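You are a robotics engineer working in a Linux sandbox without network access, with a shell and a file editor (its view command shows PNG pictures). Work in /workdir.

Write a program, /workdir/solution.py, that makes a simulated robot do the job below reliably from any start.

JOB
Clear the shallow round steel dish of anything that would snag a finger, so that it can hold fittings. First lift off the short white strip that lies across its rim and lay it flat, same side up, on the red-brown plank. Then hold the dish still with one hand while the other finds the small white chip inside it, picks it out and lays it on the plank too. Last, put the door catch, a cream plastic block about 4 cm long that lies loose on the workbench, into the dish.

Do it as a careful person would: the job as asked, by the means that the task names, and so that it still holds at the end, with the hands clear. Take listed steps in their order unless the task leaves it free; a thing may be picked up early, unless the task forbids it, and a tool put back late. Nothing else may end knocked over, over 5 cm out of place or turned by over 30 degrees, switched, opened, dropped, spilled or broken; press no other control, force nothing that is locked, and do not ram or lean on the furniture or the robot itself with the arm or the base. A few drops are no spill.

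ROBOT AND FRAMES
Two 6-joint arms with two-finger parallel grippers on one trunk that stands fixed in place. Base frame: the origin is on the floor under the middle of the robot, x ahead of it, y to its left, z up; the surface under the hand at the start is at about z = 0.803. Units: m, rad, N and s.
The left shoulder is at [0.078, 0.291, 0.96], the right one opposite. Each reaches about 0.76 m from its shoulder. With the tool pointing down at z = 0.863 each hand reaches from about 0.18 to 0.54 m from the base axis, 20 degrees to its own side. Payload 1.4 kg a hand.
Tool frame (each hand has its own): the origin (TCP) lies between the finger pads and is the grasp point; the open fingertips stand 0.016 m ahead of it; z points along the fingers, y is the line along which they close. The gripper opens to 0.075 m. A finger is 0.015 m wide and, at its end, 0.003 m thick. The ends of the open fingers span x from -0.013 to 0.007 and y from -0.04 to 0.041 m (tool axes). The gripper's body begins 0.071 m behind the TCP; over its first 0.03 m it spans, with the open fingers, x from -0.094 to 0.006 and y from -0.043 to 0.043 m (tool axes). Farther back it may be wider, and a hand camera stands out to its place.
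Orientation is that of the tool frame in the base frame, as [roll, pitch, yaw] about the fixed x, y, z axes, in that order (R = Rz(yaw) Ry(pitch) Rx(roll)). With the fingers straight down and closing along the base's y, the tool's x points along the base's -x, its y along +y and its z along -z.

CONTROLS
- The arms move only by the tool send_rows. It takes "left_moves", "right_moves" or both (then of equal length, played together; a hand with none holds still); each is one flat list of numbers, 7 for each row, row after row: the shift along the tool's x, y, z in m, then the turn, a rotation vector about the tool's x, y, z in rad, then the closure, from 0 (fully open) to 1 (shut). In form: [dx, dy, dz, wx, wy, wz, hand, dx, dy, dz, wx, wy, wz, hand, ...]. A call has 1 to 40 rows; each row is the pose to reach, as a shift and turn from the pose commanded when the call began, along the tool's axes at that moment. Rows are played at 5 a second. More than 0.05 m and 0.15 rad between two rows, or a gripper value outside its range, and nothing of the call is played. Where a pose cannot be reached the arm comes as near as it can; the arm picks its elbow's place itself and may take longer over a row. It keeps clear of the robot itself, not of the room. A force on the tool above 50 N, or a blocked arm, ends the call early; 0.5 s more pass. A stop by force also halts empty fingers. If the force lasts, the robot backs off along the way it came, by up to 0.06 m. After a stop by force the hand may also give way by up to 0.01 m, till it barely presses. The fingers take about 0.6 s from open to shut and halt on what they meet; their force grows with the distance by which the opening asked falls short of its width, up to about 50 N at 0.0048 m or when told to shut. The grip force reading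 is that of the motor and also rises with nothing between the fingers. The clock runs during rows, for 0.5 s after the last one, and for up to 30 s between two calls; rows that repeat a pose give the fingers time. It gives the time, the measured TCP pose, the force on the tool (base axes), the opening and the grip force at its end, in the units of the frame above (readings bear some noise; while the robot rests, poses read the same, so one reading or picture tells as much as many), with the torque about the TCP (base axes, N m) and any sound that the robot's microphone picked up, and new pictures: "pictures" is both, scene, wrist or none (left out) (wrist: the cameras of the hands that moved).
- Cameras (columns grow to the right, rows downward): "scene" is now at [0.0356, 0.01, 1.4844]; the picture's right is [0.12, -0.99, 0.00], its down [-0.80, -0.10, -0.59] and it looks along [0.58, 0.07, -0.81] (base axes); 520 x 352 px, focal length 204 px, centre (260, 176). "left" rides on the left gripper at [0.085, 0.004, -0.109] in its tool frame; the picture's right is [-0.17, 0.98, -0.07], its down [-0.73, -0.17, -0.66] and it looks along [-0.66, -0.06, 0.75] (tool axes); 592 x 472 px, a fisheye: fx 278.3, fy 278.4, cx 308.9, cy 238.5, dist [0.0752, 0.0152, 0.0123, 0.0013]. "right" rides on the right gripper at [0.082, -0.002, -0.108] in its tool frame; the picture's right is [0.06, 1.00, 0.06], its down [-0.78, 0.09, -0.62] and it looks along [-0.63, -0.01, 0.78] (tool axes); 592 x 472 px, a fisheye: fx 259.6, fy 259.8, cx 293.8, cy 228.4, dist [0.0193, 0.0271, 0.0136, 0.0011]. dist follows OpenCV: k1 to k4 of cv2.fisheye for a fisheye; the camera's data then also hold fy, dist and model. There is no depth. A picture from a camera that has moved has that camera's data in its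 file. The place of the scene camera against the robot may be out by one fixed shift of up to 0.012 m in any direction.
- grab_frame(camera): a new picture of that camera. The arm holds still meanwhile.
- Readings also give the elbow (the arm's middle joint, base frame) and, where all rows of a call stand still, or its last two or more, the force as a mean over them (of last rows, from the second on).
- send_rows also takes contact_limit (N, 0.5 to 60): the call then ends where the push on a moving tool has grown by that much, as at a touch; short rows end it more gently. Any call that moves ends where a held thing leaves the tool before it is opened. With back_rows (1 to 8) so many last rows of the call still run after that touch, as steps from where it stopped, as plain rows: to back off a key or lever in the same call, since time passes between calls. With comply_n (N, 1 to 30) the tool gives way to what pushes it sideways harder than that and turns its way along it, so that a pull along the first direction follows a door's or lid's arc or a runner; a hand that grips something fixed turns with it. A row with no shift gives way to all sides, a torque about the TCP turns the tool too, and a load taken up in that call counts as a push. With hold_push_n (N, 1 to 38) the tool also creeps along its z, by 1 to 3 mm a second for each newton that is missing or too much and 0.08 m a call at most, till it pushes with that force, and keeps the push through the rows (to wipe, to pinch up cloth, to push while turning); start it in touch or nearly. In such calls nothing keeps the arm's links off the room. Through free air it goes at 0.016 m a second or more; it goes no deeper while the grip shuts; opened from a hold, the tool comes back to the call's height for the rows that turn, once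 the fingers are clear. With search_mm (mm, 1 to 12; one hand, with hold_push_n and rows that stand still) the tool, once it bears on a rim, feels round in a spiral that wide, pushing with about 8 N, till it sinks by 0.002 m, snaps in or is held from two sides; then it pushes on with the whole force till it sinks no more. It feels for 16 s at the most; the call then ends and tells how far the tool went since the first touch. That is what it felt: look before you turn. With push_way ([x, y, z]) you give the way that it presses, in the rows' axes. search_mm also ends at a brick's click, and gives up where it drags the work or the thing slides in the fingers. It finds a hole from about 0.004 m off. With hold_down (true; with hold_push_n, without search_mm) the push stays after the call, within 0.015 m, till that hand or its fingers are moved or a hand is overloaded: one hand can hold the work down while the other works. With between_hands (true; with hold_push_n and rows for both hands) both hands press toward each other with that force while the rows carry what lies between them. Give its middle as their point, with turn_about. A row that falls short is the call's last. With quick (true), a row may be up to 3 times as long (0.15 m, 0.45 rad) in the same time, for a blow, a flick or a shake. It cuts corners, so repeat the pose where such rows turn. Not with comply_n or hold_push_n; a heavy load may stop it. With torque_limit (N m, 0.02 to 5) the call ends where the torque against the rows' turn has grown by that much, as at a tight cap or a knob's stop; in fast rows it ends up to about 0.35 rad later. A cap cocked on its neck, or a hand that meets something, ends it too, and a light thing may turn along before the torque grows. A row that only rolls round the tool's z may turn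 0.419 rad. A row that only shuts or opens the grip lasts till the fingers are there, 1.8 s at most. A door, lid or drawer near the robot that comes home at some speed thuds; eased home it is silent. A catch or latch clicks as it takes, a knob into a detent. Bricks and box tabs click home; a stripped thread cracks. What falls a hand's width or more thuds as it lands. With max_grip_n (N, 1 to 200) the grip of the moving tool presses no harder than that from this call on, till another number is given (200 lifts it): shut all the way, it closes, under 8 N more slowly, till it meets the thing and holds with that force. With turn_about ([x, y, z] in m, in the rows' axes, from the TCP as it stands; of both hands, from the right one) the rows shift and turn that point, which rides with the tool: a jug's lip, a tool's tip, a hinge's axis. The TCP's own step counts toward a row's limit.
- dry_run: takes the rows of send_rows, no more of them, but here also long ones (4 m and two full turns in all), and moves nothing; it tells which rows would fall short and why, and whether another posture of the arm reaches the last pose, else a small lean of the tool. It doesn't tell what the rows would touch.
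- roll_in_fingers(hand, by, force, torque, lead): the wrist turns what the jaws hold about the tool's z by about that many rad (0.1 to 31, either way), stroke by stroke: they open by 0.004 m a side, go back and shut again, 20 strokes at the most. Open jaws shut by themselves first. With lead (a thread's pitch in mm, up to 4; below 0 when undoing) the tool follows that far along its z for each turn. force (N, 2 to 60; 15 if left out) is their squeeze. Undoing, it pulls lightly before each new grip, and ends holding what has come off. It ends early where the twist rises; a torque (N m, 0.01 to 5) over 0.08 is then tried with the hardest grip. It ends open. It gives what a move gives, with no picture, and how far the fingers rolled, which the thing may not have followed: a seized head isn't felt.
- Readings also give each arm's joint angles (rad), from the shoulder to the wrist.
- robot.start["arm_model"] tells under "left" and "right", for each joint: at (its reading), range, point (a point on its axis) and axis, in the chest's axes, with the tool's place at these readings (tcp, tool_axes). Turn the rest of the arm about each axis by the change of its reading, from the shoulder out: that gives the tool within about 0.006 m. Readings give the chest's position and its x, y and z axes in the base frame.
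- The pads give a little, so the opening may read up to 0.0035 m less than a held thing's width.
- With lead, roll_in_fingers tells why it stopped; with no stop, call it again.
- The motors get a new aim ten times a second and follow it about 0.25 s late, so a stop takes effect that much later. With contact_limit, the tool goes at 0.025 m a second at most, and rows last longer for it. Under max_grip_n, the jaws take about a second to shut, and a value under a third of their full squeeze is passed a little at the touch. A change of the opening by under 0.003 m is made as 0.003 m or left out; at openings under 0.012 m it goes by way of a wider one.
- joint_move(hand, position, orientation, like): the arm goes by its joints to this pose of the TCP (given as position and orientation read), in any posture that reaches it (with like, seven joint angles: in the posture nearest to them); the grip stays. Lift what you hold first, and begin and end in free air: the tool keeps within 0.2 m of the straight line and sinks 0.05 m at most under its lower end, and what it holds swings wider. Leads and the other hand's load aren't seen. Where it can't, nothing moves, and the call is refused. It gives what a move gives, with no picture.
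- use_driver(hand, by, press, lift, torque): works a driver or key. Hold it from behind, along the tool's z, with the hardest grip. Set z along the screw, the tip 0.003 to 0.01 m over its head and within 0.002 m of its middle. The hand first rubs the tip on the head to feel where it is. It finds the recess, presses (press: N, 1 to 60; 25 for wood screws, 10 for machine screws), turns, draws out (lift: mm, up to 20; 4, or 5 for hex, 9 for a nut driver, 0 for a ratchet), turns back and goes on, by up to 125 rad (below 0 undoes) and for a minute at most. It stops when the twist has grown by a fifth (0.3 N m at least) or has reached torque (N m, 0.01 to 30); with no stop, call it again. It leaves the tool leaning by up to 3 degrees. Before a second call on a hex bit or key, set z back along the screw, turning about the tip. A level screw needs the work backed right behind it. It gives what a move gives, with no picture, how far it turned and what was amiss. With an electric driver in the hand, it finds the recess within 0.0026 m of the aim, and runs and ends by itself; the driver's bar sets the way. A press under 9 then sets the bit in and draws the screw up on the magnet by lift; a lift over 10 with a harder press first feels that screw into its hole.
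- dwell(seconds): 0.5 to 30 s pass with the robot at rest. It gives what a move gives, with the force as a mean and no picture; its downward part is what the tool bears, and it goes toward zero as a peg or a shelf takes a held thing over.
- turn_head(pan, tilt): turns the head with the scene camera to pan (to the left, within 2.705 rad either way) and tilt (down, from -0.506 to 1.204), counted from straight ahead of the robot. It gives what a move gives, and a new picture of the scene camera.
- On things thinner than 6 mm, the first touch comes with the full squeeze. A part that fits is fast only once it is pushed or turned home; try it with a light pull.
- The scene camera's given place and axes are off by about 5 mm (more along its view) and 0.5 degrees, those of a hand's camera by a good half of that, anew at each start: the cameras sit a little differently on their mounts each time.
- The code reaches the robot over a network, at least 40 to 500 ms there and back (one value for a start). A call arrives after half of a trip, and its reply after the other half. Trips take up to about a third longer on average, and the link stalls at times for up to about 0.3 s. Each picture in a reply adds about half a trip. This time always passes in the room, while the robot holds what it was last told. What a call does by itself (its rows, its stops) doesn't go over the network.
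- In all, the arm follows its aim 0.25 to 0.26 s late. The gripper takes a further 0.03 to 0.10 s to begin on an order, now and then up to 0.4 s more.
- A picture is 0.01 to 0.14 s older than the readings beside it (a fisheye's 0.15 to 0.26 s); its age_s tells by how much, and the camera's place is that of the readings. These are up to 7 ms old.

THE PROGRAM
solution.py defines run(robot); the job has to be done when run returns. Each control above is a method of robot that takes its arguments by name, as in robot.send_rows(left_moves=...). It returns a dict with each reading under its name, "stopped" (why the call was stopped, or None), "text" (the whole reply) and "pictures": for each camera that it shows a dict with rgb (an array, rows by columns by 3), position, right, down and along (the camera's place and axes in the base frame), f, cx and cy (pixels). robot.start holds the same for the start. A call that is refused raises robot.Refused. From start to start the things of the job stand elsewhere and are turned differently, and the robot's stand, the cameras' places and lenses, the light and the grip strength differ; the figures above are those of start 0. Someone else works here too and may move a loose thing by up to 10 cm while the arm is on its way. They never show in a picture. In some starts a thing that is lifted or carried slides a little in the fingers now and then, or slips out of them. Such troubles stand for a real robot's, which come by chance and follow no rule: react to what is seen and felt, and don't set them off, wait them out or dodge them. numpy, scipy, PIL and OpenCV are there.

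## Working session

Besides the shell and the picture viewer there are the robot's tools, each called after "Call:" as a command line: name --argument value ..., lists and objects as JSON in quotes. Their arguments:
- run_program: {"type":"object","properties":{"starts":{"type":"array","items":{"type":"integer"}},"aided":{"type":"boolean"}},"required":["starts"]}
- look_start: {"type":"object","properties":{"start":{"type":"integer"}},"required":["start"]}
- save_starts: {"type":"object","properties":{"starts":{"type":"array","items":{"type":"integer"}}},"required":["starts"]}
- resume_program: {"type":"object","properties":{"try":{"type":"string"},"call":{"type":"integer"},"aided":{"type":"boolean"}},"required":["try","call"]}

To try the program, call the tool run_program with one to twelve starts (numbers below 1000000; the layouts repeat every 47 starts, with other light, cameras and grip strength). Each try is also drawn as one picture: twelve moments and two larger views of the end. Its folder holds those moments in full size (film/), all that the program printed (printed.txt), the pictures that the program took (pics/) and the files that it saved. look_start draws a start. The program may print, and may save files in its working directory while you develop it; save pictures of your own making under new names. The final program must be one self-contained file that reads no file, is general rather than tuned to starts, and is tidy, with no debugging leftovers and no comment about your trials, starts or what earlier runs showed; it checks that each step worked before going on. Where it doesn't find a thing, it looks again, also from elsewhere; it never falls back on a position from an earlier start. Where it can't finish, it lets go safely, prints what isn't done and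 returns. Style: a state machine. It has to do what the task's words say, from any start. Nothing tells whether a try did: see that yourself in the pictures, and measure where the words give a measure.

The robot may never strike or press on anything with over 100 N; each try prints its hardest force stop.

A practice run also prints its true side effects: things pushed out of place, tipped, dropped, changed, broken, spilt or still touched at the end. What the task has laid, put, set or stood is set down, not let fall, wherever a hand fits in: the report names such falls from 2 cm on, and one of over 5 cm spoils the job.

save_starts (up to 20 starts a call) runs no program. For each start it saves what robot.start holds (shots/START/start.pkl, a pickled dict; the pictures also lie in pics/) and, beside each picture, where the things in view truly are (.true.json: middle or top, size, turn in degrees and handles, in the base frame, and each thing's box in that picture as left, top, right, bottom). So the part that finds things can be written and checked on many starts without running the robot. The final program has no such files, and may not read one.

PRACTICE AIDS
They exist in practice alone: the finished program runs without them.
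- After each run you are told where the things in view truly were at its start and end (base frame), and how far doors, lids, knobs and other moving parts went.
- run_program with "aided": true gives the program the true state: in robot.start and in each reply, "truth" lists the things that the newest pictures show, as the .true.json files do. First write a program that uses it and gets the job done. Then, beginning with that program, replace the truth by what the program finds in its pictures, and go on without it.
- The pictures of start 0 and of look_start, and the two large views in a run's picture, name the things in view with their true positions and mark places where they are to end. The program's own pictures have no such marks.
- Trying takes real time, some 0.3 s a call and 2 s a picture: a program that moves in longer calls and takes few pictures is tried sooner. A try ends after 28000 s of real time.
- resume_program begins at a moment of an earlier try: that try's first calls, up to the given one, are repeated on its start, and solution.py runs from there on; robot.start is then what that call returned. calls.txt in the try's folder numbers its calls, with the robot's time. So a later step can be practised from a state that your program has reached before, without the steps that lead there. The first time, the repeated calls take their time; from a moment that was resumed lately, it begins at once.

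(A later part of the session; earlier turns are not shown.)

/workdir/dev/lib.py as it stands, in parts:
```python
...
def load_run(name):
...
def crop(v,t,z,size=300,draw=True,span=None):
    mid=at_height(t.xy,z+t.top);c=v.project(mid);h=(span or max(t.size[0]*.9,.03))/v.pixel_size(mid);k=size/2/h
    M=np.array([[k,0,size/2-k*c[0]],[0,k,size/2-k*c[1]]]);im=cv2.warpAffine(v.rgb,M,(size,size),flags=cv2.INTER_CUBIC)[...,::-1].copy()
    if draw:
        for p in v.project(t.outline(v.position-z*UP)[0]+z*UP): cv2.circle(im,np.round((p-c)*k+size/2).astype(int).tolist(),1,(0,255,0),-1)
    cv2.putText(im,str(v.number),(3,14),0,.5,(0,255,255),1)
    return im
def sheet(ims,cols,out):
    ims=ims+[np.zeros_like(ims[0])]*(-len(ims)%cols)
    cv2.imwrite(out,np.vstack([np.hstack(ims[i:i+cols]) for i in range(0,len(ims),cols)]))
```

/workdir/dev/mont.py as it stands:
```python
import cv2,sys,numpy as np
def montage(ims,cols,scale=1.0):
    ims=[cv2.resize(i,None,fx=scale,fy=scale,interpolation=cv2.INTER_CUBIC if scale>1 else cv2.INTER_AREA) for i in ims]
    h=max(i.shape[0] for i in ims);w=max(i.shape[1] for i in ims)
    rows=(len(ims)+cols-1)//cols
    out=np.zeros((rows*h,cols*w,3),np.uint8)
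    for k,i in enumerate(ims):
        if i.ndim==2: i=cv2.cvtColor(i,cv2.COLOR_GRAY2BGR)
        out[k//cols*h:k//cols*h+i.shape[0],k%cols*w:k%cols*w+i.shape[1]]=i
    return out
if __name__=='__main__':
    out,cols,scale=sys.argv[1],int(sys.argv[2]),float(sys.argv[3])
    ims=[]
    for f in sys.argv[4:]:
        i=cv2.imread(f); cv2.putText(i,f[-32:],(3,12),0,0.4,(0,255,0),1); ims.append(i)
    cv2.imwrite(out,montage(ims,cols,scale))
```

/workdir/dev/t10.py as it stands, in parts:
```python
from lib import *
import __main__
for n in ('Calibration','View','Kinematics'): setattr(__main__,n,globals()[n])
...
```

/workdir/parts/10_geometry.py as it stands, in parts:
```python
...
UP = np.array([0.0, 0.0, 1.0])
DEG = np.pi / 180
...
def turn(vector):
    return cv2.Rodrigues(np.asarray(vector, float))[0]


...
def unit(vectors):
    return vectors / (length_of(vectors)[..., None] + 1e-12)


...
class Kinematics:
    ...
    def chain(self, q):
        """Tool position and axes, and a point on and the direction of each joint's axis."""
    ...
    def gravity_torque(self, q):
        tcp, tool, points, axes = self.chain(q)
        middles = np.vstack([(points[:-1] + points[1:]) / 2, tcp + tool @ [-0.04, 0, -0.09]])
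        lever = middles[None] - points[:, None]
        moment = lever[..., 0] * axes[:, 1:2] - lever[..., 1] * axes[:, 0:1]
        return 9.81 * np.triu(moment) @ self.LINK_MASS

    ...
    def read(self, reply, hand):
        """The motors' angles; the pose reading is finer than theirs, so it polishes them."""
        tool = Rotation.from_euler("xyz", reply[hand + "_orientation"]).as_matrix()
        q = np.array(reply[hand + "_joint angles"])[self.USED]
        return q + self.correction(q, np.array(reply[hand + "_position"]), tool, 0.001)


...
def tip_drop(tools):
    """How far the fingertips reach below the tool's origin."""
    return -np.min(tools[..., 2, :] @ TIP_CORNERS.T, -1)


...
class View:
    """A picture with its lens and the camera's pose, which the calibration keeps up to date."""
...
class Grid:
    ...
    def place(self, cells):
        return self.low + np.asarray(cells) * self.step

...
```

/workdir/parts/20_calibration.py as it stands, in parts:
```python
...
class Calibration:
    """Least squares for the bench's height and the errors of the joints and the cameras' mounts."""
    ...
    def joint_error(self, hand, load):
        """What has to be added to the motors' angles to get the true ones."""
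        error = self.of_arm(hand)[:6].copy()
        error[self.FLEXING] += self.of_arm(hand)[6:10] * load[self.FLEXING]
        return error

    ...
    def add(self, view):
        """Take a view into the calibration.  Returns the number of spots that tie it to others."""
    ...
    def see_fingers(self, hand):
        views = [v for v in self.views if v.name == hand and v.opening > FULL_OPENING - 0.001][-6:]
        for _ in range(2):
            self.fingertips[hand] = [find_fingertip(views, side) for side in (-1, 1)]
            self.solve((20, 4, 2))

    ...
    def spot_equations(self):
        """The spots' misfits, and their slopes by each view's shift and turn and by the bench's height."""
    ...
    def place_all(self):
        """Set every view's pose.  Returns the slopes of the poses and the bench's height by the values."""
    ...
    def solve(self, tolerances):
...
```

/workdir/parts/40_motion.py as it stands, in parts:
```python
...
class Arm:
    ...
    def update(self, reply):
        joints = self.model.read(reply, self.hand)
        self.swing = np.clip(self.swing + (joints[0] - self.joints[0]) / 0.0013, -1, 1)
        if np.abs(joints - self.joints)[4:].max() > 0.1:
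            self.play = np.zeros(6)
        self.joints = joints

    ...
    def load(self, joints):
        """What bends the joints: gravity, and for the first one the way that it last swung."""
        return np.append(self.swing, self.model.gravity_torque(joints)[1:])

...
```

View /workdir/runs/009_start7/film.png

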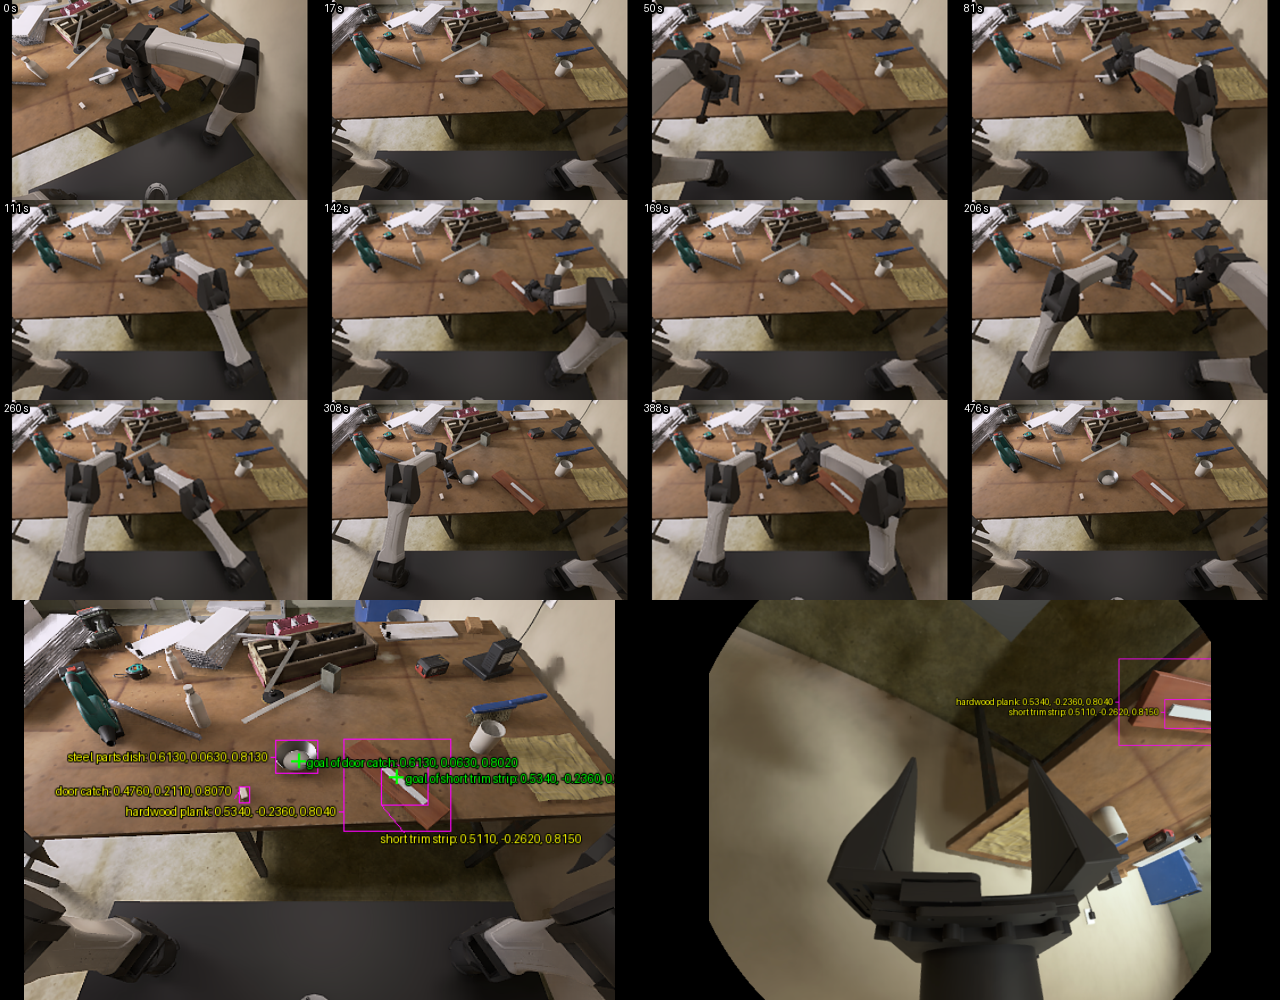

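```bash
cd /workdir && cat > dev/t17.py <<'E'
exec(open('/workdir/dev/lib.py').read())
D=load_run(sys.argv[1]);z=D['z'];ims=[]
for a in sys.argv[2:]:
    n,name,*sp=a.split(':');n=int(n)
    ts=[t for k,t in D['F'] if t.name.endswith(name) and k<=n] or [t for k,t in D['F'] if t.name.endswith(name)][:1]
    ims.append(crop(D['V'][n],ts[-1],z,400,span=float(sp[0]) if sp else None))
sheet(ims,3,'/workdir/view/c.png')
E
timeout 100 python dev/t17.py 009_start7 103:chip:.05 105:chip:.05 105:dish:.12 126:chip:.05 71:plank:.25 77:plank:.25; sed -n '/== hold_dish/,$p' runs/009_start14/dev.txt | cut -c1-200 | grep -v "pic \|cand" | head -120
```

```text
== hold_dish chip call 67 cpu 8
   #68 move r to [ 330. -290.] h 172.5 ang [-0. 15.  0.] err [ 0.5  1.2 -1. ] [-0.1 -0.1  0.3] F [2.5, 0.6, 2.5] w 74.6 t 180
   #69 move l to [330. 290.] h 172.5 ang [-0. 15.  0.] err [-0.8  1.5 -1.1] [0.  0.3 0.4] F [-2.6, 0.5, -2.7] w 75.0 t 184
   #70 move l to [604.8 145.6] h 133.7 ang [ 56.6  -0.  -30. ] err [1.1 0.4 0. ] [ 0.1 -0.  -0.1] F [-6.9, 1.3, -1.3] w 75.0 t 189
   #72 move l to [584.8  81.7] h 97.7 ang [ 76.8  -0.  -30. ] err [-0.3  0.4 -3. ] [ 0.2  0.3 -0. ] F [6.4, -2.4, 0.1] w 75.0 t 192
   FOUND dish xy [621.2  58.4] yaw -0.0 size [131.  131.   36.3] foot 0.0 slope 0.00  ERR [-6.8 -0.6] yaw -6.0
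   #74 move l to [595.8 130.9] h 80.1 ang [ 13.  15. -30.] err [-1.2 -3.3 -0.7] [-0.  -0.1 -0.3] F [-8.5, 1.3, -0.8] w 29.9 t 198
      still dish True before 0.99 0.96 after 1.00 0.98 shift [-1.5  2.2]
   #76 move l to [595.4 132.7] h 39.5 ang [ 13.  15. -30.] err [-0.7 -1.   0.2] [ 0.  -0.2 -0. ] F [0.1, 0.3, 1.2] w 29.9 t 201
   #76 settle l to [595.4 132.7] h 39.5 ang [ 13.  15. -30.] err [-0.7 -1.   0.2] [ 0.  -0.2 -0. ] F [0.1, 0.3, 1.2] w 29.9 t 201
   #79 settle l to [603.3 123.6] h 21.1 ang [ 13.  15. -30.] err [ 0.6  0.4 -0.4] [-0.1  0.   0. ] F [-4.5, 1.6, 0.1] w 29.9 t 208
   #80 grip l [0.0135] w 12.9 gf 0.0 F [-2.9, 0.9, 0.9] at [603.8 123.8 836.2]
      TRUTH dish [0.627, 0.061, 0.82] 95.0 tilt 0 [0.802, 0.837] 
      TRUTH chip [0.63, 0.037, 0.807] 95.0 tilt 0 [0.806, 0.808] 
   #81 grip l [0.0085] w 7.8 gf 0.1 F [-5.9, 0.1, 1.0] at [603.7 123.6 836.2]
      TRUTH chip [0.629, 0.038, 0.807] 95.0 tilt 0 [0.806, 0.809] 
   #82 grip l [0.005] w 5.6 gf 0.2 F [-3.0, 0.3, 0.9] at [604.1 123.2 836.4]
      TRUTH dish [0.626, 0.061, 0.821] 94.0 tilt 1 [0.801, 0.84] 
      TRUTH chip [0.628, 0.038, 0.809] 94.0 tilt 1 [0.807, 0.81] 
   #83 grip l [0.0015] w 3.2 gf 19.5 F [-2.4, 1.3, 0.2] at [604.2 123.2 836.4]
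== locate chip call 83 cpu 8
      TRUTH dish [0.626, 0.061, 0.82] 94.0 tilt 1 [0.801, 0.84] 
      TRUTH chip [0.628, 0.038, 0.808] 94.0 tilt 1 [0.807, 0.81] 
   #84 move r to [588.3 -22.7] h 132.0 ang [-67.4  -0.   30. ] err [ 3.  -3.3  0.5] [ 0.1 -0.1 -0.2] F [-3.1, -2.2, -0.3] w 74.6 t 221
   #86 move r to [570.1  38.4] h 120.3 ang [-67.2  -0.   30. ] err [ 1.   0.1 -1.1] [-0.   0.3 -0.2] F [-7.1, -5.3, -1.7] w 74.6 t 224
   FOUND dish xy [619.8  60.8] yaw 0.0 size [131.5 131.5  36.4] foot 0.0 slope 0.00  ERR [-6.2 -0.2] yaw -4.0
   FOUND chip xy [623.   37.5] yaw 4.8 size [17.8 17.9  3. ] foot 4.0 slope 0.00  ERR [-5.  -0.5] yaw 0.8
== take chip call 87 cpu 9
   #88 move r to [613.5  36.7] h 59.9 ang [ 4.8 45.   0. ] err [-5.4 -1.4 -0.2] [ 0.3  0.1 -0.1] F [-6.0, -3.6, 0.0] w 31.1 t 230
      still chip False before 0.08 0.97 after 0.22 0.88 shift [ 1.4 -5.4]
!! TROUBLE take Trouble('the chip is no longer where it was')
== recover chip call 89 cpu 9
== locate chip call 89 cpu 9
   #90 move r to [587.3 -20.4] h 132.2 ang [-67.2   0.   30. ] err [-1.4  1.7 -2.8] [-0.1  0.3  0.1] F [7.0, 2.8, 1.7] w 74.5 t 236
   #92 move r to [563.2  20.8] h 143.6 ang [-47.2  30.   30. ] err [ 1.8 -3.4 -2.4] [ 0.2  0.5 -0.3] F [2.5, 2.6, 0.1] w 74.5 t 240
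   FOUND dish xy [620.   60.8] yaw 0.0 size [131.4 131.4  36.4] foot 0.0 slope 0.00  ERR [-6.  -0.2] yaw -4.0
   #94 move r to [581.9  -8.3] h 90.1 ang [-69.1  20.   30. ] err [-2.8  2.3 -3.9] [-0.1  0.5  0.2] F [-6.5, -3.6, -2.3] w 74.5 t 244
   FOUND chip xy [623.   37.3] yaw 4.3 size [17.9 17.9  3. ] foot 4.0 slope 0.00  ERR [-5.  -0.7] yaw 0.3
== take chip call 95 cpu 10
   #96 move r to [613.5  36.6] h 59.9 ang [ 4.3 45.   0. ] err [-2.9 -5.5 -3.1] [ 0.3  0.2 -0.4] F [0.7, 0.6, 0.7] w 30.8 t 250
      still chip True before 0.08 0.85 after 1.00 1.00 shift [4.4 5.6]
   #98 move r to [613.1  41.9] h 16.9 ang [ 4.3 45.   0. ] err [-1.4 -2.1 -6.5] [-0.4  0.6 -0.2] F [2.1, 0.6, 0.8] w 30.8 t 253
   #100 settle r to [613.1  41.9] h 16.9 ang [ 4.3 45.   0. ] err [-0.6  0.2  1.4] [-0.2  0.  -0. ] F [-0.7, -1.6, -0.4] w 30.8 t 258
      TRUTH dish [0.627, 0.061, 0.82] 94.0 tilt 0 [0.802, 0.838] 
      TRUTH chip [0.629, 0.038, 0.808] 95.0 tilt 0 [0.806, 0.809] 
      TRUTH dish [0.627, 0.062, 0.82] 94.0 tilt 1 [0.801, 0.839] 
      TRUTH chip [0.629, 0.038, 0.808] 94.0 tilt 1 [0.806, 0.809] 
      TRUTH dish [0.628, 0.062, 0.82] 95.0 tilt 0 [0.801, 0.838] 
      TRUTH chip [0.63, 0.038, 0.808] 95.0 tilt 0 [0.806, 0.809] 
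      TRUTH chip [0.63, 0.038, 0.807] 95.0 tilt 0 [0.806, 0.809] 
   #105 touch r to [613.1  41.9] h 4.0 ang [ 4.3 45.   0. ] err [4.5 4.1 0.8] [ 0.7 -1.3  0.1] F [-3.2, -1.5, 2.5] w 30.8 t 267
      TRUTH chip [0.63, 0.041, 0.807] 95.0 tilt 0 [0.806, 0.809] 
   #106 grip r [0.0, 25.0] w 15.8 gf 20.4 F [-1.2, -0.7, 2.9] at [619.6  46.4 822. ]
== carry chip call 106 cpu 10
      TRUTH dish [0.628, 0.062, 0.82] 94.0 tilt 1 [0.801, 0.839] 
      TRUTH chip [0.614, 0.032, 0.848] 95.0 tilt 2 [0.847, 0.85] 
   #107 move r to [620.   46.6] h 53.7 ang [ 3.9 45.   0. ] err [-15.9 -10.1  -5.7] [-0.   0.7  0. ] F [3.0, 1.8, -1.3] w 15.8 t 274
      TRUTH dish [0.627, 0.062, 0.82] 94.0 tilt 1 [0.801, 0.839] 
      TRUTH chip [0.617, 0.034, 0.86] 95.0 tilt 1 [0.858, 0.861] 
      TRUTH dish [0.627, 0.061, 0.82] 94.0 tilt 1 [0.801, 0.84] 
      TRUTH chip [0.616, 0.033, 0.859] 95.0 tilt 1 [0.857, 0.86] 
      TRUTH dish [0.627, 0.061, 0.821] 94.0 tilt 1 [0.801, 0.84] 
      TRUTH chip [0.617, 0.033, 0.862] 95.0 tilt 1 [0.861, 0.864] 
      TRUTH chip [0.616, 0.032, 0.852] 95.0 tilt 2 [0.85, 0.854] 
      TRUTH chip [0.617, 0.033, 0.859] 95.0 tilt 1 [0.857, 0.86] 
      TRUTH chip [0.616, 0.033, 0.851] 95.0 tilt 2 [0.85, 0.853] 
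      TRUTH chip [0.614, 0.032, 0.848] 95.0 tilt 2 [0.847, 0.85] 
      TRUTH chip [0.616, 0.033, 0.852] 95.0 tilt 2 [0.85, 0.854] 
!! TROUBLE carry Trouble('the right hand does not get to its pose')
== recover chip call 115 cpu 10
== carry chip call 115 cpu 10
      TRUTH chip [0.615, 0.033, 0.852] 95.0 tilt 2 [0.851, 0.854] 
   #116 move r to [605.2  37.6] h 53.7 ang [ 4.1 45.   0. ] err [-1.2 -0.8 -2.3] [-0.1  0.3 -0. ] F [6.5, 5.0, -0.4] w 15.8 t 297
   #116 settle r to [605.2  37.6] h 53.7 ang [ 4.1 45.   0. ] err [-1.2 -0.8 -2.3] [-0.1  0.3 -0. ] F [6.5, 5.0, -0.4] w 15.8 t 297
      TRUTH chip [0.667, -0.134, 0.855] 109.0 tilt 2 [0.853, 0.856] 
   #117 move r to [ 658.2 -136.7] h 53.7 ang [18.3 45.   0. ] err [-1.8  0.2 -2.9] [ 0.1  0.4 -0.2] F [4.2, 2.5, -0.6] w 15.8 t 302
      still plank True before 1.00 0.45 after 1.00 0.45 shift [-5.6 -1.3]
== set_down chip call 118 cpu 11
      TRUTH chip [0.667, -0.134, 0.832] 109.0 tilt 2 [0.83, 0.833] 
   #119 move r to [ 658.2 -136.7] h 29.4 ang [18.3 45.   0. ] err [-1.6 -0.2 -2.2] [-0.1  0.5 -0.1] F [0.1, -0.5, 1.5] w 15.8 t 305
      TRUTH chip [0.668, -0.134, 0.824] 109.0 tilt 1 [0.822, 0.825] 
      TRUTH chip [0.669, -0.134, 0.822] 109.0 tilt 1 [0.82, 0.823] 
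      TRUTH chip [0.67, -0.134, 0.821] 110.0 tilt 1 [0.82, 0.823] 
      TRUTH chip [0.673, -0.133, 0.821] 110.0 tilt 1 [0.82, 0.823] 
   #123 touch r to [ 658.2 -136.7] h 19.4 ang [18.3 45.   0. ] err [ 4.1  0.9 -3.6] [ 0.3 -1.2  0.2] F [-4.9, -0.6, 3.5] w 15.8 t 313
      TRUTH chip [0.673, -0.133, 0.821] 110.0 tilt 0 [0.82, 0.822] 
   #124 grip r [0.0278] w 27.9 gf 0.0 F [-6.8, -1.7, 1.9] at [ 663.4 -135.8  831.8]
   #125 move r to [ 663.4 -135.8] h 59.9 ang [18.6 46.4  0.1] err [-0.3 -1.  -2. ] [-0.3  0.2 -0.1] F [0.1, 0.1, -1.7] w 27.9 t 317
== locate chip call 125 cpu 11
   #126 move r to [ 515.8 -203.5] h 146.0 ang [ 70.8  -0.  -15. ] err [ 1.  -2.2 -2.1] [ 0.4  0.2 -0.6] F [4.8, 0.9, 0.7] w 74.5 t 322
   #128 move r to [ 501.6 -118.9] h 145.8 ang [ 71.  -0. -30.] err [ 0.6 -0.7 -1.4] [-0.   0.2  0.1] F [5.0, 2.8, 0.8] w 74.5 t 326
   FOUND plank xy [ 558.7 -204.2] yaw 33.5 size [361.7  90.6  17.7] foot 0.0 slope 0.00  ERR [-6.3 -2.2] yaw 0.5
   #130 move r to [608.  -91.9] h 96.2 ang [ 95.3  10.  -30. ] err [-2.5  4.2  0.4] [-0.2  0.1  0.1] F [-4.3, -1.4, 0.0] w 74.5 t 330
   #132 move r to [ 602.2 -134.1] h 101.6 ang [115.3  20.  -30. ] err [-1.1 -0.4 -1.6] [-0.3  0.2 -0.2] F [-6.0, -0.1, -1.7] w 74.5 t 334
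   FOUND chip xy [ 666.9 -134.6] yaw 19.7 size [17.8 17.8  3. ] foot 17.7 slope 0.00  ERR [-6.1 -1.6] yaw -0.3
== free_dish door catch call 133 cpu 12
      TRUTH dish [0.627, 0.061, 0.82] 94.0 tilt 0 [0.802, 0.837] 
   #134 grip l [0.03] w 29.2 gf 0.1 F [2.8, -0.2, 0.7] at [604.6 123.1 835.5]
   #135 move l to [595.5 133.5] h 40.9 ang [ 13.3  15.  -30.3] err [-0.2 -2.4 -2.6] [-0.  0. -0.] F [6.6, -0.7, -0.7] w 29.2 t 339
   #136 move l to [595.2 131.1] h 68.7 ang [ 13.3  14.9 -30.3] err [-0.1  0.5 -3.5] [0.1 0.1 0.1] F [1.2, -1.3, -2.2] w 29.2 t 342
== locate door catch call 136 cpu 12
   #137 move r to [ 330. -290.] h 172.1 ang [-0. 15.  0.] err [-0.7 -0.1  0.6] [ 0.  -0.   0.1] F [3.3, 0.9, 1.1] w 74.5 t 348
   #138 move r to [ 170. -500.] h 182.3 ang [-55.  10.   0.] err [-0.   0.1 -0.8] [-0.1 -0.   0.2] F [2.7, -1.1, 1.0] w 74.5 t 352
   #139 move l to [603.2 148.3] h 134.5 ang [ 56.9  -0.  -30. ] err [-1.4 -0.  -6.6] [ 0.2  0.7 -0.1] F [6.6, -0.6, -0.8] w 75.0 t 356
   #141 move l to [583.6  83.6] h 98.2 ang [ 76.9   0.  -30. ] err [ 0.9  3.9 -1.2] [-0.1  0.3  0.5] F [-1.1, 1.3, -1.2] w 75.0 t 360
   FOUND dish xy [620.5  60.7] yaw -0.0 size [130.9 130.9  36.3] foot 0.0 slope 0.00  ERR [-6.5 -0.3] yaw -4.0
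   #143 move l to [330. 290.] h 171.9 ang [-0. 15.  0.] err [ 0.5 -1.3  1. ] [ 0.  -0.3 -0.1] F [2.4, -0.1, 2.1] w 75.0 t 366
   #144 move l to [170. 500.] h 182.2 ang [55. 10.  0.] err [ 0.8  1.1 -0.2] [-0.1 -0.2 -0.1] F [1.3, 2.5, 1.3] w 75.0 t 370
   #146 move l to [330. 290.] h 171.9 ang [-0. 15.  0.] err [-1.7  2.4 -1.1] [0.1 0.3 0.5] F [-3.0, 0.1, -1.7] w 75.0 t 375
   #147 move l to [500.  240.3] h 101.8 ang [ 63.2  -0.  -15. ] err [-1.1 -1.8  0.4] [-0.2  0.3 -0.5] F [-5.6, 0.4, -0.5] w 75.0 t 380
   FOUND door catch xy [490.  170.4] yaw 25.9 size [39.3 18.9 22. ] foot 0.0 slope 0.00  ERR [-6.  -0.6] yaw 0.9
== take door catch call 148 cpu 13
   #149 move l to [487.7 169.3] h 59.8 ang [25.9 30.   0. ] err [ 0.5  1.6 -1.6] [-0.   0.3 -0.2] F [4.5, -1.7, -0.5] w 35.0 t 384
      still door catch True before 1.00 1.00 after 1.00 1.00 shift [-0.1  1.4]
   #151 move l to [487.1 170.5] h 31.8 ang [25.9 30.   0. ] err [-0.3  0.2  0. ] [-0.1 -0.1 -0.1] F [-0.4, 0.3, 1.8] w 35.0 t 388
   #151 settle l to [487.1 170.5] h 31.8 ang [25.9 30.   0. ] err [-0.3  0.2  0. ] [-0.1 -0.1 -0.1] F [-0.4, 0.3, 1.8] w 35.0 t 388
   #152 settle l to [487.1 170.5] h 5.1 ang [25.9 30.   0. ] err [-0.2  0.   2.4] [-0.1  0.   0.1] F [0.1, 0.2, 2.3] w 35.0 t 391
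      TRUTH catch [0.495, 0.172, 0.813] -64.0 tilt 0 [0.802, 0.824] 
   #153 grip l [0.0, 25.0] w 18.7 gf 22.8 F [-1.5, 0.2, 1.8] at [486.6 170.5 824.7]
== carry door catch call 153 cpu 13
```

View /workdir/view/c.png

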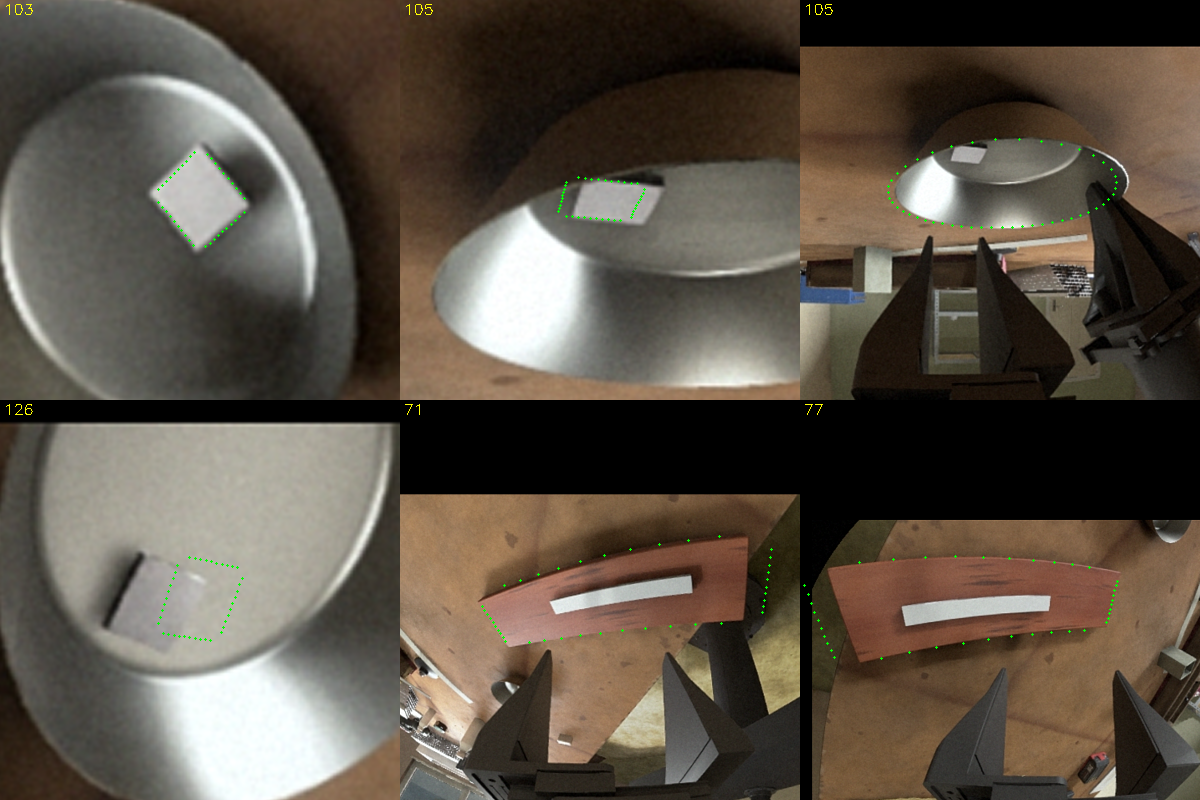

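```bash
cd /workdir && cat > dev/t18.py <<'E'
exec(open('/workdir/dev/lib.py').read())
# re-tie all views of a run with loose play; save total joint errors
def redo(name):
    D=load_run(name);s=int(name.split('start')[1])
    start=pickle.load(open(f'/workdir/shots/{s}/start.pkl','rb'))
    c=Calibration(start);c.PLAY=np.array([0.2,0.1,0.1,0.3,0.6,0.5])*DEG
    n={'left':0,'right':0}
    for k,v in D['V'].items():
        if v.name=='scene' and c.views: continue
        c.place(v);c.add(v)
        if v.name in n:
            n[v.name]+=1
            if n[v.name]==6:c.see_fingers(v.name)
    c.solve((2,2))
    for v in c.views: v.rgb=v.logs=v.free=None
    pickle.dump(dict(views=[vars(v) for v in c.views],matches=c.matches,fingertips=c.fingertips,values=c.values,s=s,events=[e for e in D['events'] if e[0]=='send']),open(f'/workdir/view/cal_{name}.pkl','wb'))
for name in sys.argv[1:]: redo(name)
E
(timeout 500 python dev/t18.py 009_start7 009_start1 008_start3 & timeout 500 python dev/t18.py 009_start13 009_start14 008_start7; wait); ls view/*.pkl
cat > dev/t19.py <<'E'
exec(open('/workdir/dev/lib.py').read())
def getcal(name):
    P=pickle.load(open(f'/workdir/view/cal_{name}.pkl','rb'))
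    c=Calibration(pickle.load(open(f'/workdir/shots/{P["s"]}/start.pkl','rb')))
    for d in P['views']:
        v=View.__new__(View);vars(v).update(d);c.views.append(v)
    n=len(c.views);c.values=P['values'];c.mean=np.r_[c.mean,np.zeros(6*n)];c.spread=np.r_[c.spread,np.tile(np.array([0.2,0.1,0.1,0.3,0.6,0.5])*DEG,n)]
    c.matches,c.fingertips=P['matches'],P['fingertips'];c.place_all()
    for k,v in enumerate(c.views):
        v.ties=sum(len(r[0]) for p,r in c.matches.items() if k in p)
        if v.name=='scene':continue
        path=[q for e in P['events'] if e[2]==v.name and e[1]<v.number for q in (e[3],e[6])]
        full=[q for e in P['events'] if e[2]==v.name and e[1]<v.number for q in e[5]]
        d=np.zeros(6)
        for a,b in zip(full,full[1:]): d=np.clip(d+(b-a)/0.008,-1,1)
        v.dir=d;v.path=np.array(full)
    return c
if __name__=='__main__':
    names=sys.argv[1:];W=260;im=np.full((W*len(names),W*6,3),255,np.uint8)
    for r,name in enumerate(names):
        c=getcal(name);vs=[v for v in c.views if v.name=='right' and v.ties>25]
        E=np.array([c.joint_error('right',v.load)+v.play for v in vs])/DEG;L=np.array([v.load for v in vs]);Dn=np.array([v.dir for v in vs]);L[:,0]=[v.joints[0] for v in vs]
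        for j in range(6):
            lo,hi=L[:,j].min(),L[:,j].max();m=np.median(E[:,j])
            cv2.rectangle(im,(j*W,r*W),(j*W+W,r*W+W),(0,0,0))
            for g in (-1,-.5,0,.5,1): cv2.line(im,(j*W,int(r*W+W/2-g*100)),(j*W+W,int(r*W+W/2-g*100)),(220,220,220))
            if lo<0<hi: x=int(j*W+10+(W-20)*(0-lo)/(hi-lo));cv2.line(im,(x,r*W),(x,r*W+W),(220,220,220))
            cv2.putText(im,'%s j%d %.2f..%.2f m%.2f'%(name[3:],j,lo,hi,m),(j*W+3,r*W+14),0,.4,(0,0,0))
            for e,l,d in zip(E[:,j],L[:,j],Dn[:,j]): cv2.circle(im,(int(j*W+10+(W-20)*(l-lo)/(hi-lo)),int(r*W+W/2-(e-m)*100)),3,(0,0,255) if d>0 else (255,0,0),-1)
    cv2.imwrite('/workdir/view/c.png',im)
E
timeout 200 python dev/t19.py 009_start7 009_start13 009_start14 009_start1
```

```text
view/cal_008_start3.pkl
view/cal_008_start7.pkl
view/cal_009_start1.pkl
view/cal_009_start13.pkl
view/cal_009_start14.pkl
view/cal_009_start7.pkl
```

View /workdir/view/c.png

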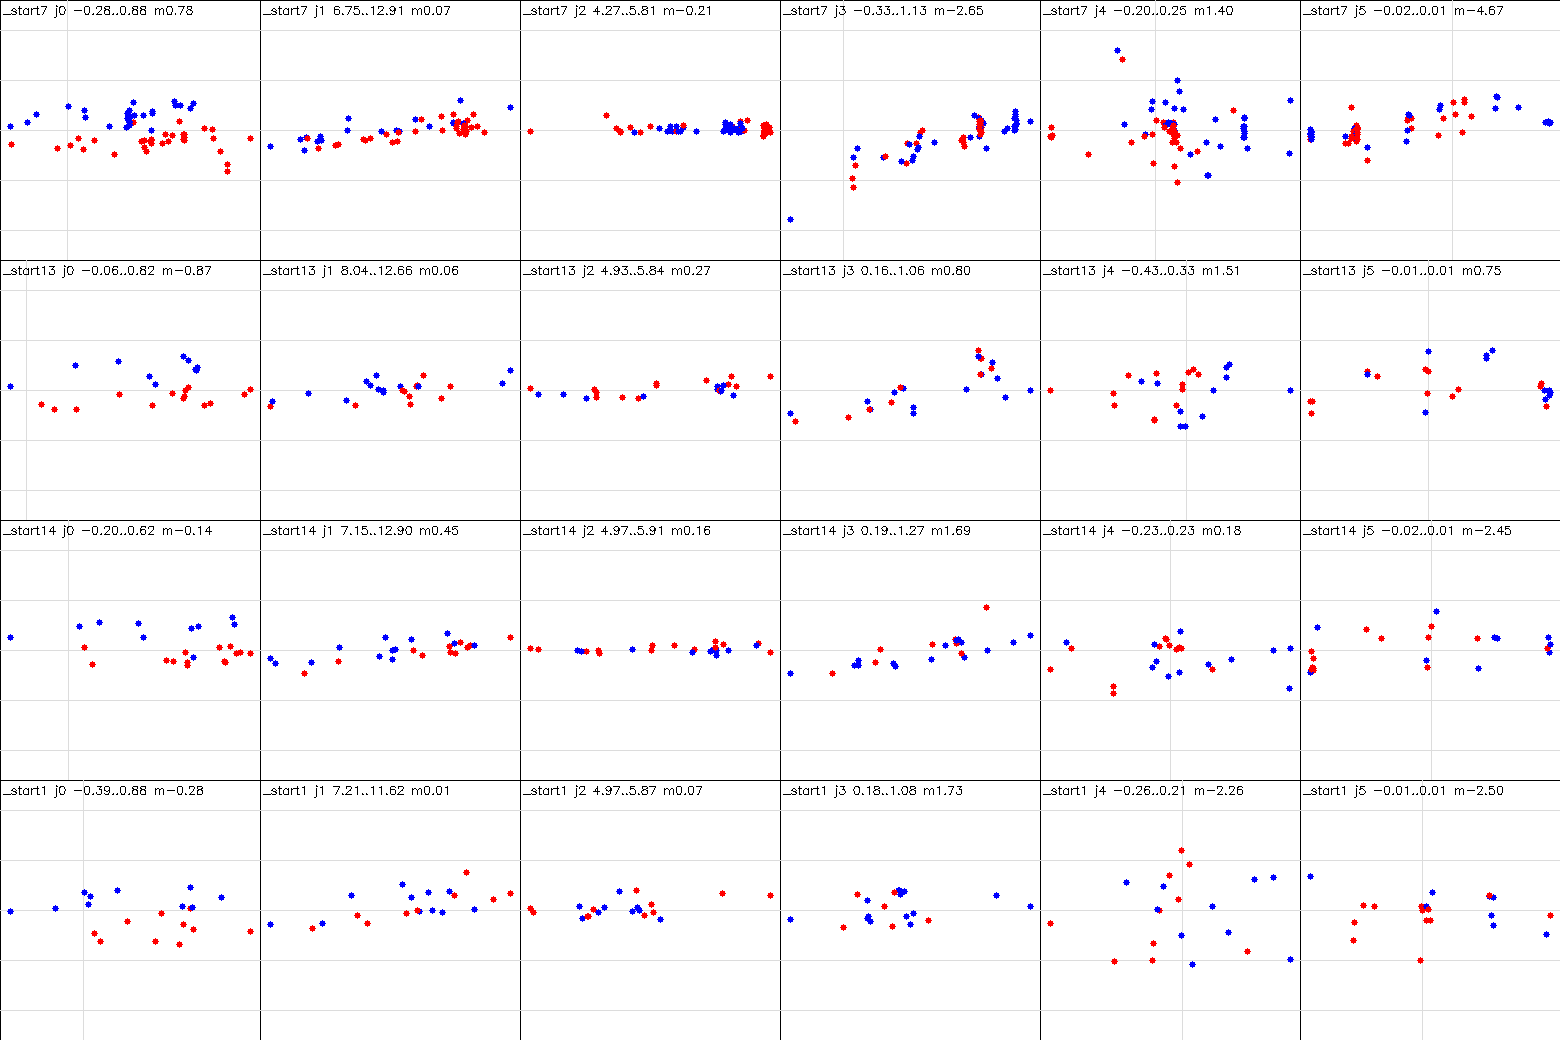

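```bash
cd /workdir && cat > dev/t20.py <<'E'
__name__='x';exec(open('/workdir/dev/t19.py').read())
names='009_start7 009_start13 009_start14 009_start1 008_start3 008_start7'.split()
def feats(c,v):
    K=c.arms[v.name];q=v.joints+c.joint_error(v.name,v.load)
    tcp,tool,pts,axes=K.chain(q);F={}
    tw=lambda a,p:np.r_[np.cross(a,v.position-p),a]
    # link frames aligned with base at q=0
    rot=np.eye(3);R0=[np.eye(3)];Rq=[np.eye(3)]
    for i in range(6):
        R0.append(R0[-1]@turn(K.axes[i]*(0-K.zero[i])));Rq.append(Rq[-1]@turn(K.axes[i]*(q[i]-K.zero[i])))
    g=K.gravity_torque(v.joints)
    for i in range(7):
        R=Rq[i]@R0[i].T;p=pts[min(i,5)]
        if i==6:R=tool;p=v.position
        for k in range(3):
            F['t%d%s'%(i,'xyz'[k])]=np.r_[R[:,k],0,0,0]*.001
            F['r%d%s'%(i,'xyz'[k])]=tw(R[:,k],p)*DEG
    F['uproll']=tw(unit(pts[2]-pts[1]),pts[1])*DEG
    mid=np.vstack([(pts[:-1]+pts[1:])/2,tcp+tool@[-.04,0,-.09]])
    for j in range(6):
        J=tw(axes[j],pts[j])*DEG
        F['off%d'%j]=J;F['gain%d'%j]=J*v.joints[j];F['dir%d'%j]=J*(v.load[0] if j==0 else v.dir[j]);F['load%d'%j]=J*g[j]/[1,10,5,1,.5,.02][j];F['sgn%d'%j]=J*np.tanh(g[j]/[1,1,1,.1,.05,.005][j])
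        for m in (1,2,3): F['h%d_%d.s'%(m,j)]=J*np.sin(m*v.joints[j]);F['h%d_%d.c'%(m,j)]=J*np.cos(m*v.joints[j])
        M=np.cross((mid[j:]-pts[j]).T@K.LINK_MASS[j:],-9.81*UP);M=M-axes[j]*(M@axes[j])
        F['bend%d'%j]=tw(M,pts[j])*DEG/[10,1,1,.5,1,1][j]
        if j>=3:
            for k in range(2):F['com%d%s'%(j,'xy'[k])]=J*(np.cross(tool[:,k],-UP)@axes[j])
    return F
RUN=[]
for name in names:
    c=getcal(name);chain=c.place_all();mis,S=c.spot_equations();w=.3/(1+(mis/2)**2)
    H=(S.T@sparse.diags(w)@S).toarray();x0=chain@(c.values-np.r_[.8,np.zeros(len(c.values)-1)]);b=H@x0-S.T@(w*mis)
    n=len(c.views);cols={}
    cols['z']=chain[:,:1]*.001;cols['st']=chain[:,1:4]*.001;cols['sr']=chain[:,4:7]*DEG
    tmp={}
    for k,v in enumerate(c.views):
        if v.name=='scene':continue
        F=feats(c,v)
        for f,t in F.items(): tmp.setdefault((f,v.name),np.zeros(6*n+1))[6*k:6*k+6]=t
        for j in range(6): tmp.setdefault(('play%d.%d'%(j,k),v.name),np.zeros(6*n+1))[6*k:6*k+6]=F['off%d'%j]
    grp={}
    for (f,h),col in tmp.items(): grp.setdefault(f.split('.')[0],[]).append(col)
    cols.update({f:np.array(x).T for f,x in grp.items()});RUN.append((H,b,cols))
def ev(sig,show=False):
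    tot=0
    for H,b,cols in RUN:
        A=np.hstack([cols[f]*s for f,s in sig.items()]);N=A.T@H@A+np.eye(A.shape[1]);g=A.T@b;L=np.linalg.cholesky(N);x=np.linalg.solve(N,g)
        tot+=.5*g@x-np.log(np.diag(L)).sum()
        if show:
            k=0;o=[]
            for f,s in sig.items():
                m=cols[f].shape[1]
                if not f.startswith(('play','s','z','t6','r6')):o.append('%s%s'%(f,np.round(x[k:k+m]*s,2).tolist()))
                k+=m
            print(' '.join(o))
    return tot
sig=dict(z=8,st=8,sr=.5,off0=.9,off1=.4,off2=.4,off3=2,off4=1.8,off5=2.2,dir0=.1,load1=.5,load3=.6,load4=.3,t6x=4,t6y=4,t6z=4,r6x=.3,r6y=.3,r6z=.3,play0=.06,play1=.05,play2=.05,play3=.12,play4=.3,play5=.2)
def tune(sig,keys):
    e=ev(sig)
    for f in keys:
        for m in (.7,1.4):
            while True:
                s2=dict(sig,**{f:sig[f]*m});e2=ev(s2)
                if e2>e+.3:sig,e=s2,e2
                else:break
    return sig,e
P=['play%d'%j for j in range(6)]
sig,e=tune(sig,P);e0=e
for it in range(14):
    res=sorted([(max(ev(dict(sig,**{f:s}))-e for s in ([4] if f[0]=='t' else [.4])),f) for f in RUN[0][2] if f not in sig],reverse=True)
    f=res[0][1];sig[f]=4 if f[0]=='t' else .4;sig,e=tune(sig,P+[f])
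    print('%.0f'%(e-e0),[(round(a),f) for a,f in res[:5]],'%.2f'%sig[f],np.round([sig[p] for p in P],3).tolist(),flush=True)
    if res[0][0]<4:break
sig,e=tune(sig,list(sig));print(e-e0,{k:round(v,3) for k,v in sig.items()});ev(sig,True)
E
timeout 550 python dev/t20.py
```

```text
582 [(353, 'r0y'), (139, 'r0x'), (84, 'r1x'), (70, 'uproll'), (70, 'r2z')] 1.10 [0.059, 0.048, 0.012, 0.059, 0.072, 0.048]
624 [(33, 't0y'), (26, 'dir1'), (24, 'r0x'), (16, 't1x'), (16, 'sgn4')] 1.96 [0.082, 0.048, 0.012, 0.059, 0.05, 0.048]
676 [(24, 'dir1'), (17, 'r0x'), (15, 'sgn4'), (7, 't0x'), (5, 'h1_2')] 0.05 [0.082, 0.034, 0.012, 0.059, 0.05, 0.048]
712 [(31, 'r0x'), (16, 'sgn4'), (7, 't0x'), (5, 'h1_4'), (4, 'h1_1')] 0.20 [0.082, 0.034, 0.008, 0.059, 0.05, 0.048]
729 [(9, 'sgn4'), (7, 't0x'), (6, 'h1_1'), (3, 'h1_4'), (3, 'gain4')] 0.14 [0.082, 0.034, 0.008, 0.059, 0.05, 0.048]
736 [(7, 't0x'), (6, 'h1_1'), (1, 'r4y'), (1, 'sgn3'), (0, 'bend0')] 5.60 [0.082, 0.034, 0.008, 0.059, 0.05, 0.048]
745 [(6, 'h1_1'), (1, 'r4y'), (1, 'sgn3'), (1, 'bend0'), (0, 'h1_2')] 0.40 [0.082, 0.024, 0.008, 0.059, 0.05, 0.048]
762 [(2, 'h3_1'), (2, 'bend0'), (1, 'sgn3'), (1, 'r1y'), (1, 'sgn1')] 0.14 [0.082, 0.024, 0.006, 0.059, 0.05, 0.048]
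786.7414712682366 {'z': 5.6, 'st': 8, 'sr': 0.245, 'off0': 0.441, 'off1': 0.28, 'off2': 0.28, 'off3': 2, 'off4': 1.8, 'off5': 2.2, 'dir0': 0.14, 'load1': 0.7, 'load3': 0.42, 'load4': 0.42, 't6x': 2.8, 't6y': 2.8, 't6z': 2.8, 'r6x': 0.21, 'r6y': 0.21, 'r6z': 1.152, 'play0': 0.082, 'play1': 0.024, 'play2': 0.006, 'play3': 0.059, 'play4': 0.05, 'play5': 0.048, 'r0y': 1.098, 't0y': 1.372, 'dir1': 0.047, 'r0x': 0.196, 'sgn4': 0.137, 't0x': 5.6, 'h1_1': 0.4, 'h3_1': 0.137}
off0[-0.57, 0.11] off1[-0.09, -0.0] off2[-0.19, -0.01] off3[-1.01, -2.71] off4[-2.25, 1.01] off5[-0.26, -3.9] dir0[-0.16, -0.15] load1[0.6, 0.69] load3[0.23, 0.39] load4[0.33, 0.77] r0y[-0.85, -1.05] t0y[-0.93, 1.24] dir1[-0.03, -0.03] r0x[0.35, -0.09] t0x[3.56, -2.75] h1_1[-0.01, -0.15, 0.26, -0.37] h3_1[0.03, -0.04, 0.08, 0.2]
off0[0.91, 0.41] off1[-0.19, 0.1] off2[-0.17, 0.48] off3[-2.03, 0.7] off4[2.14, 1.06] off5[0.16, 0.26] dir0[-0.14, -0.14] load1[0.84, 0.64] load3[0.33, 0.39] load4[0.42, 0.15] r0y[-0.38, -1.22] t0y[0.57, -0.63] dir1[-0.03, -0.04] r0x[-0.15, -0.04] t0x[-7.95, 6.14] h1_1[0.26, -0.81, 0.06, 0.12] h3_1[0.05, 0.29, -0.01, 0.06]
off0[-0.1, 0.05] off1[0.17, 0.15] off2[-0.33, 0.33] off3[1.53, 1.52] off4[0.86, -0.29] off5[0.12, -1.81] dir0[-0.13, -0.15] load1[0.67, 0.91] load3[0.47, 0.38] load4[0.14, 0.27] r0y[-0.55, -0.93] t0y[-0.89, 0.75] dir1[-0.07, -0.05] r0x[-0.16, -0.11] t0x[1.9, 5.74] h1_1[0.24, 0.07, 0.17, -0.08] h3_1[-0.02, 0.08, -0.03, 0.21]
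off0[-0.23, -0.36] off1[0.23, 0.11] off2[-0.07, 0.33] off3[2.36, 1.77] off4[0.34, -2.76] off5[-2.99, -2.0] dir0[-0.15, -0.14] load1[0.84, 0.87] load3[0.29, 0.3] load4[0.41, 0.18] r0y[-1.27, -1.46] t0y[0.72, -0.76] dir1[-0.05, -0.05] r0x[0.01, -0.18] t0x[2.42, 3.62] h1_1[-0.1, 0.29, -0.03, 0.2] h3_1[-0.14, 0.03, -0.04, 0.05]
off0[-0.04, 0.19] off1[-0.03, 0.16] off2[0.41, 0.23] off3[-1.47, 1.72] off4[0.39, 0.09] off5[-2.09, -0.27] dir0[-0.14, -0.14] load1[0.44, 0.68] load3[0.37, 0.44] load4[0.06, 0.3] r0y[-0.86, -1.23] t0y[-0.93, 0.69] dir1[-0.02, -0.05] r0x[-0.04, -0.01] t0x[-6.19, 7.23] h1_1[-0.01, -0.02, 0.09, 0.25] h3_1[-0.0, -0.03, -0.02, 0.03]
off0[-0.59, 0.19] off1[0.03, -0.08] off2[-0.3, 0.22] off3[-1.15, -2.72] off4[-2.22, 1.01] off5[-0.09, -4.03] dir0[-0.15, -0.14] load1[0.52, 0.87] load3[0.27, 0.21] load4[0.32, 0.34] r0y[-0.76, -0.96] t0y[-0.92, 1.14] dir1[-0.04, -0.05] r0x[0.27, -0.16] t0x[2.65, -2.14] h1_1[0.05, -0.0, 0.25, -0.65] h3_1[-0.01, 0.01, 0.05, 0.25]
```

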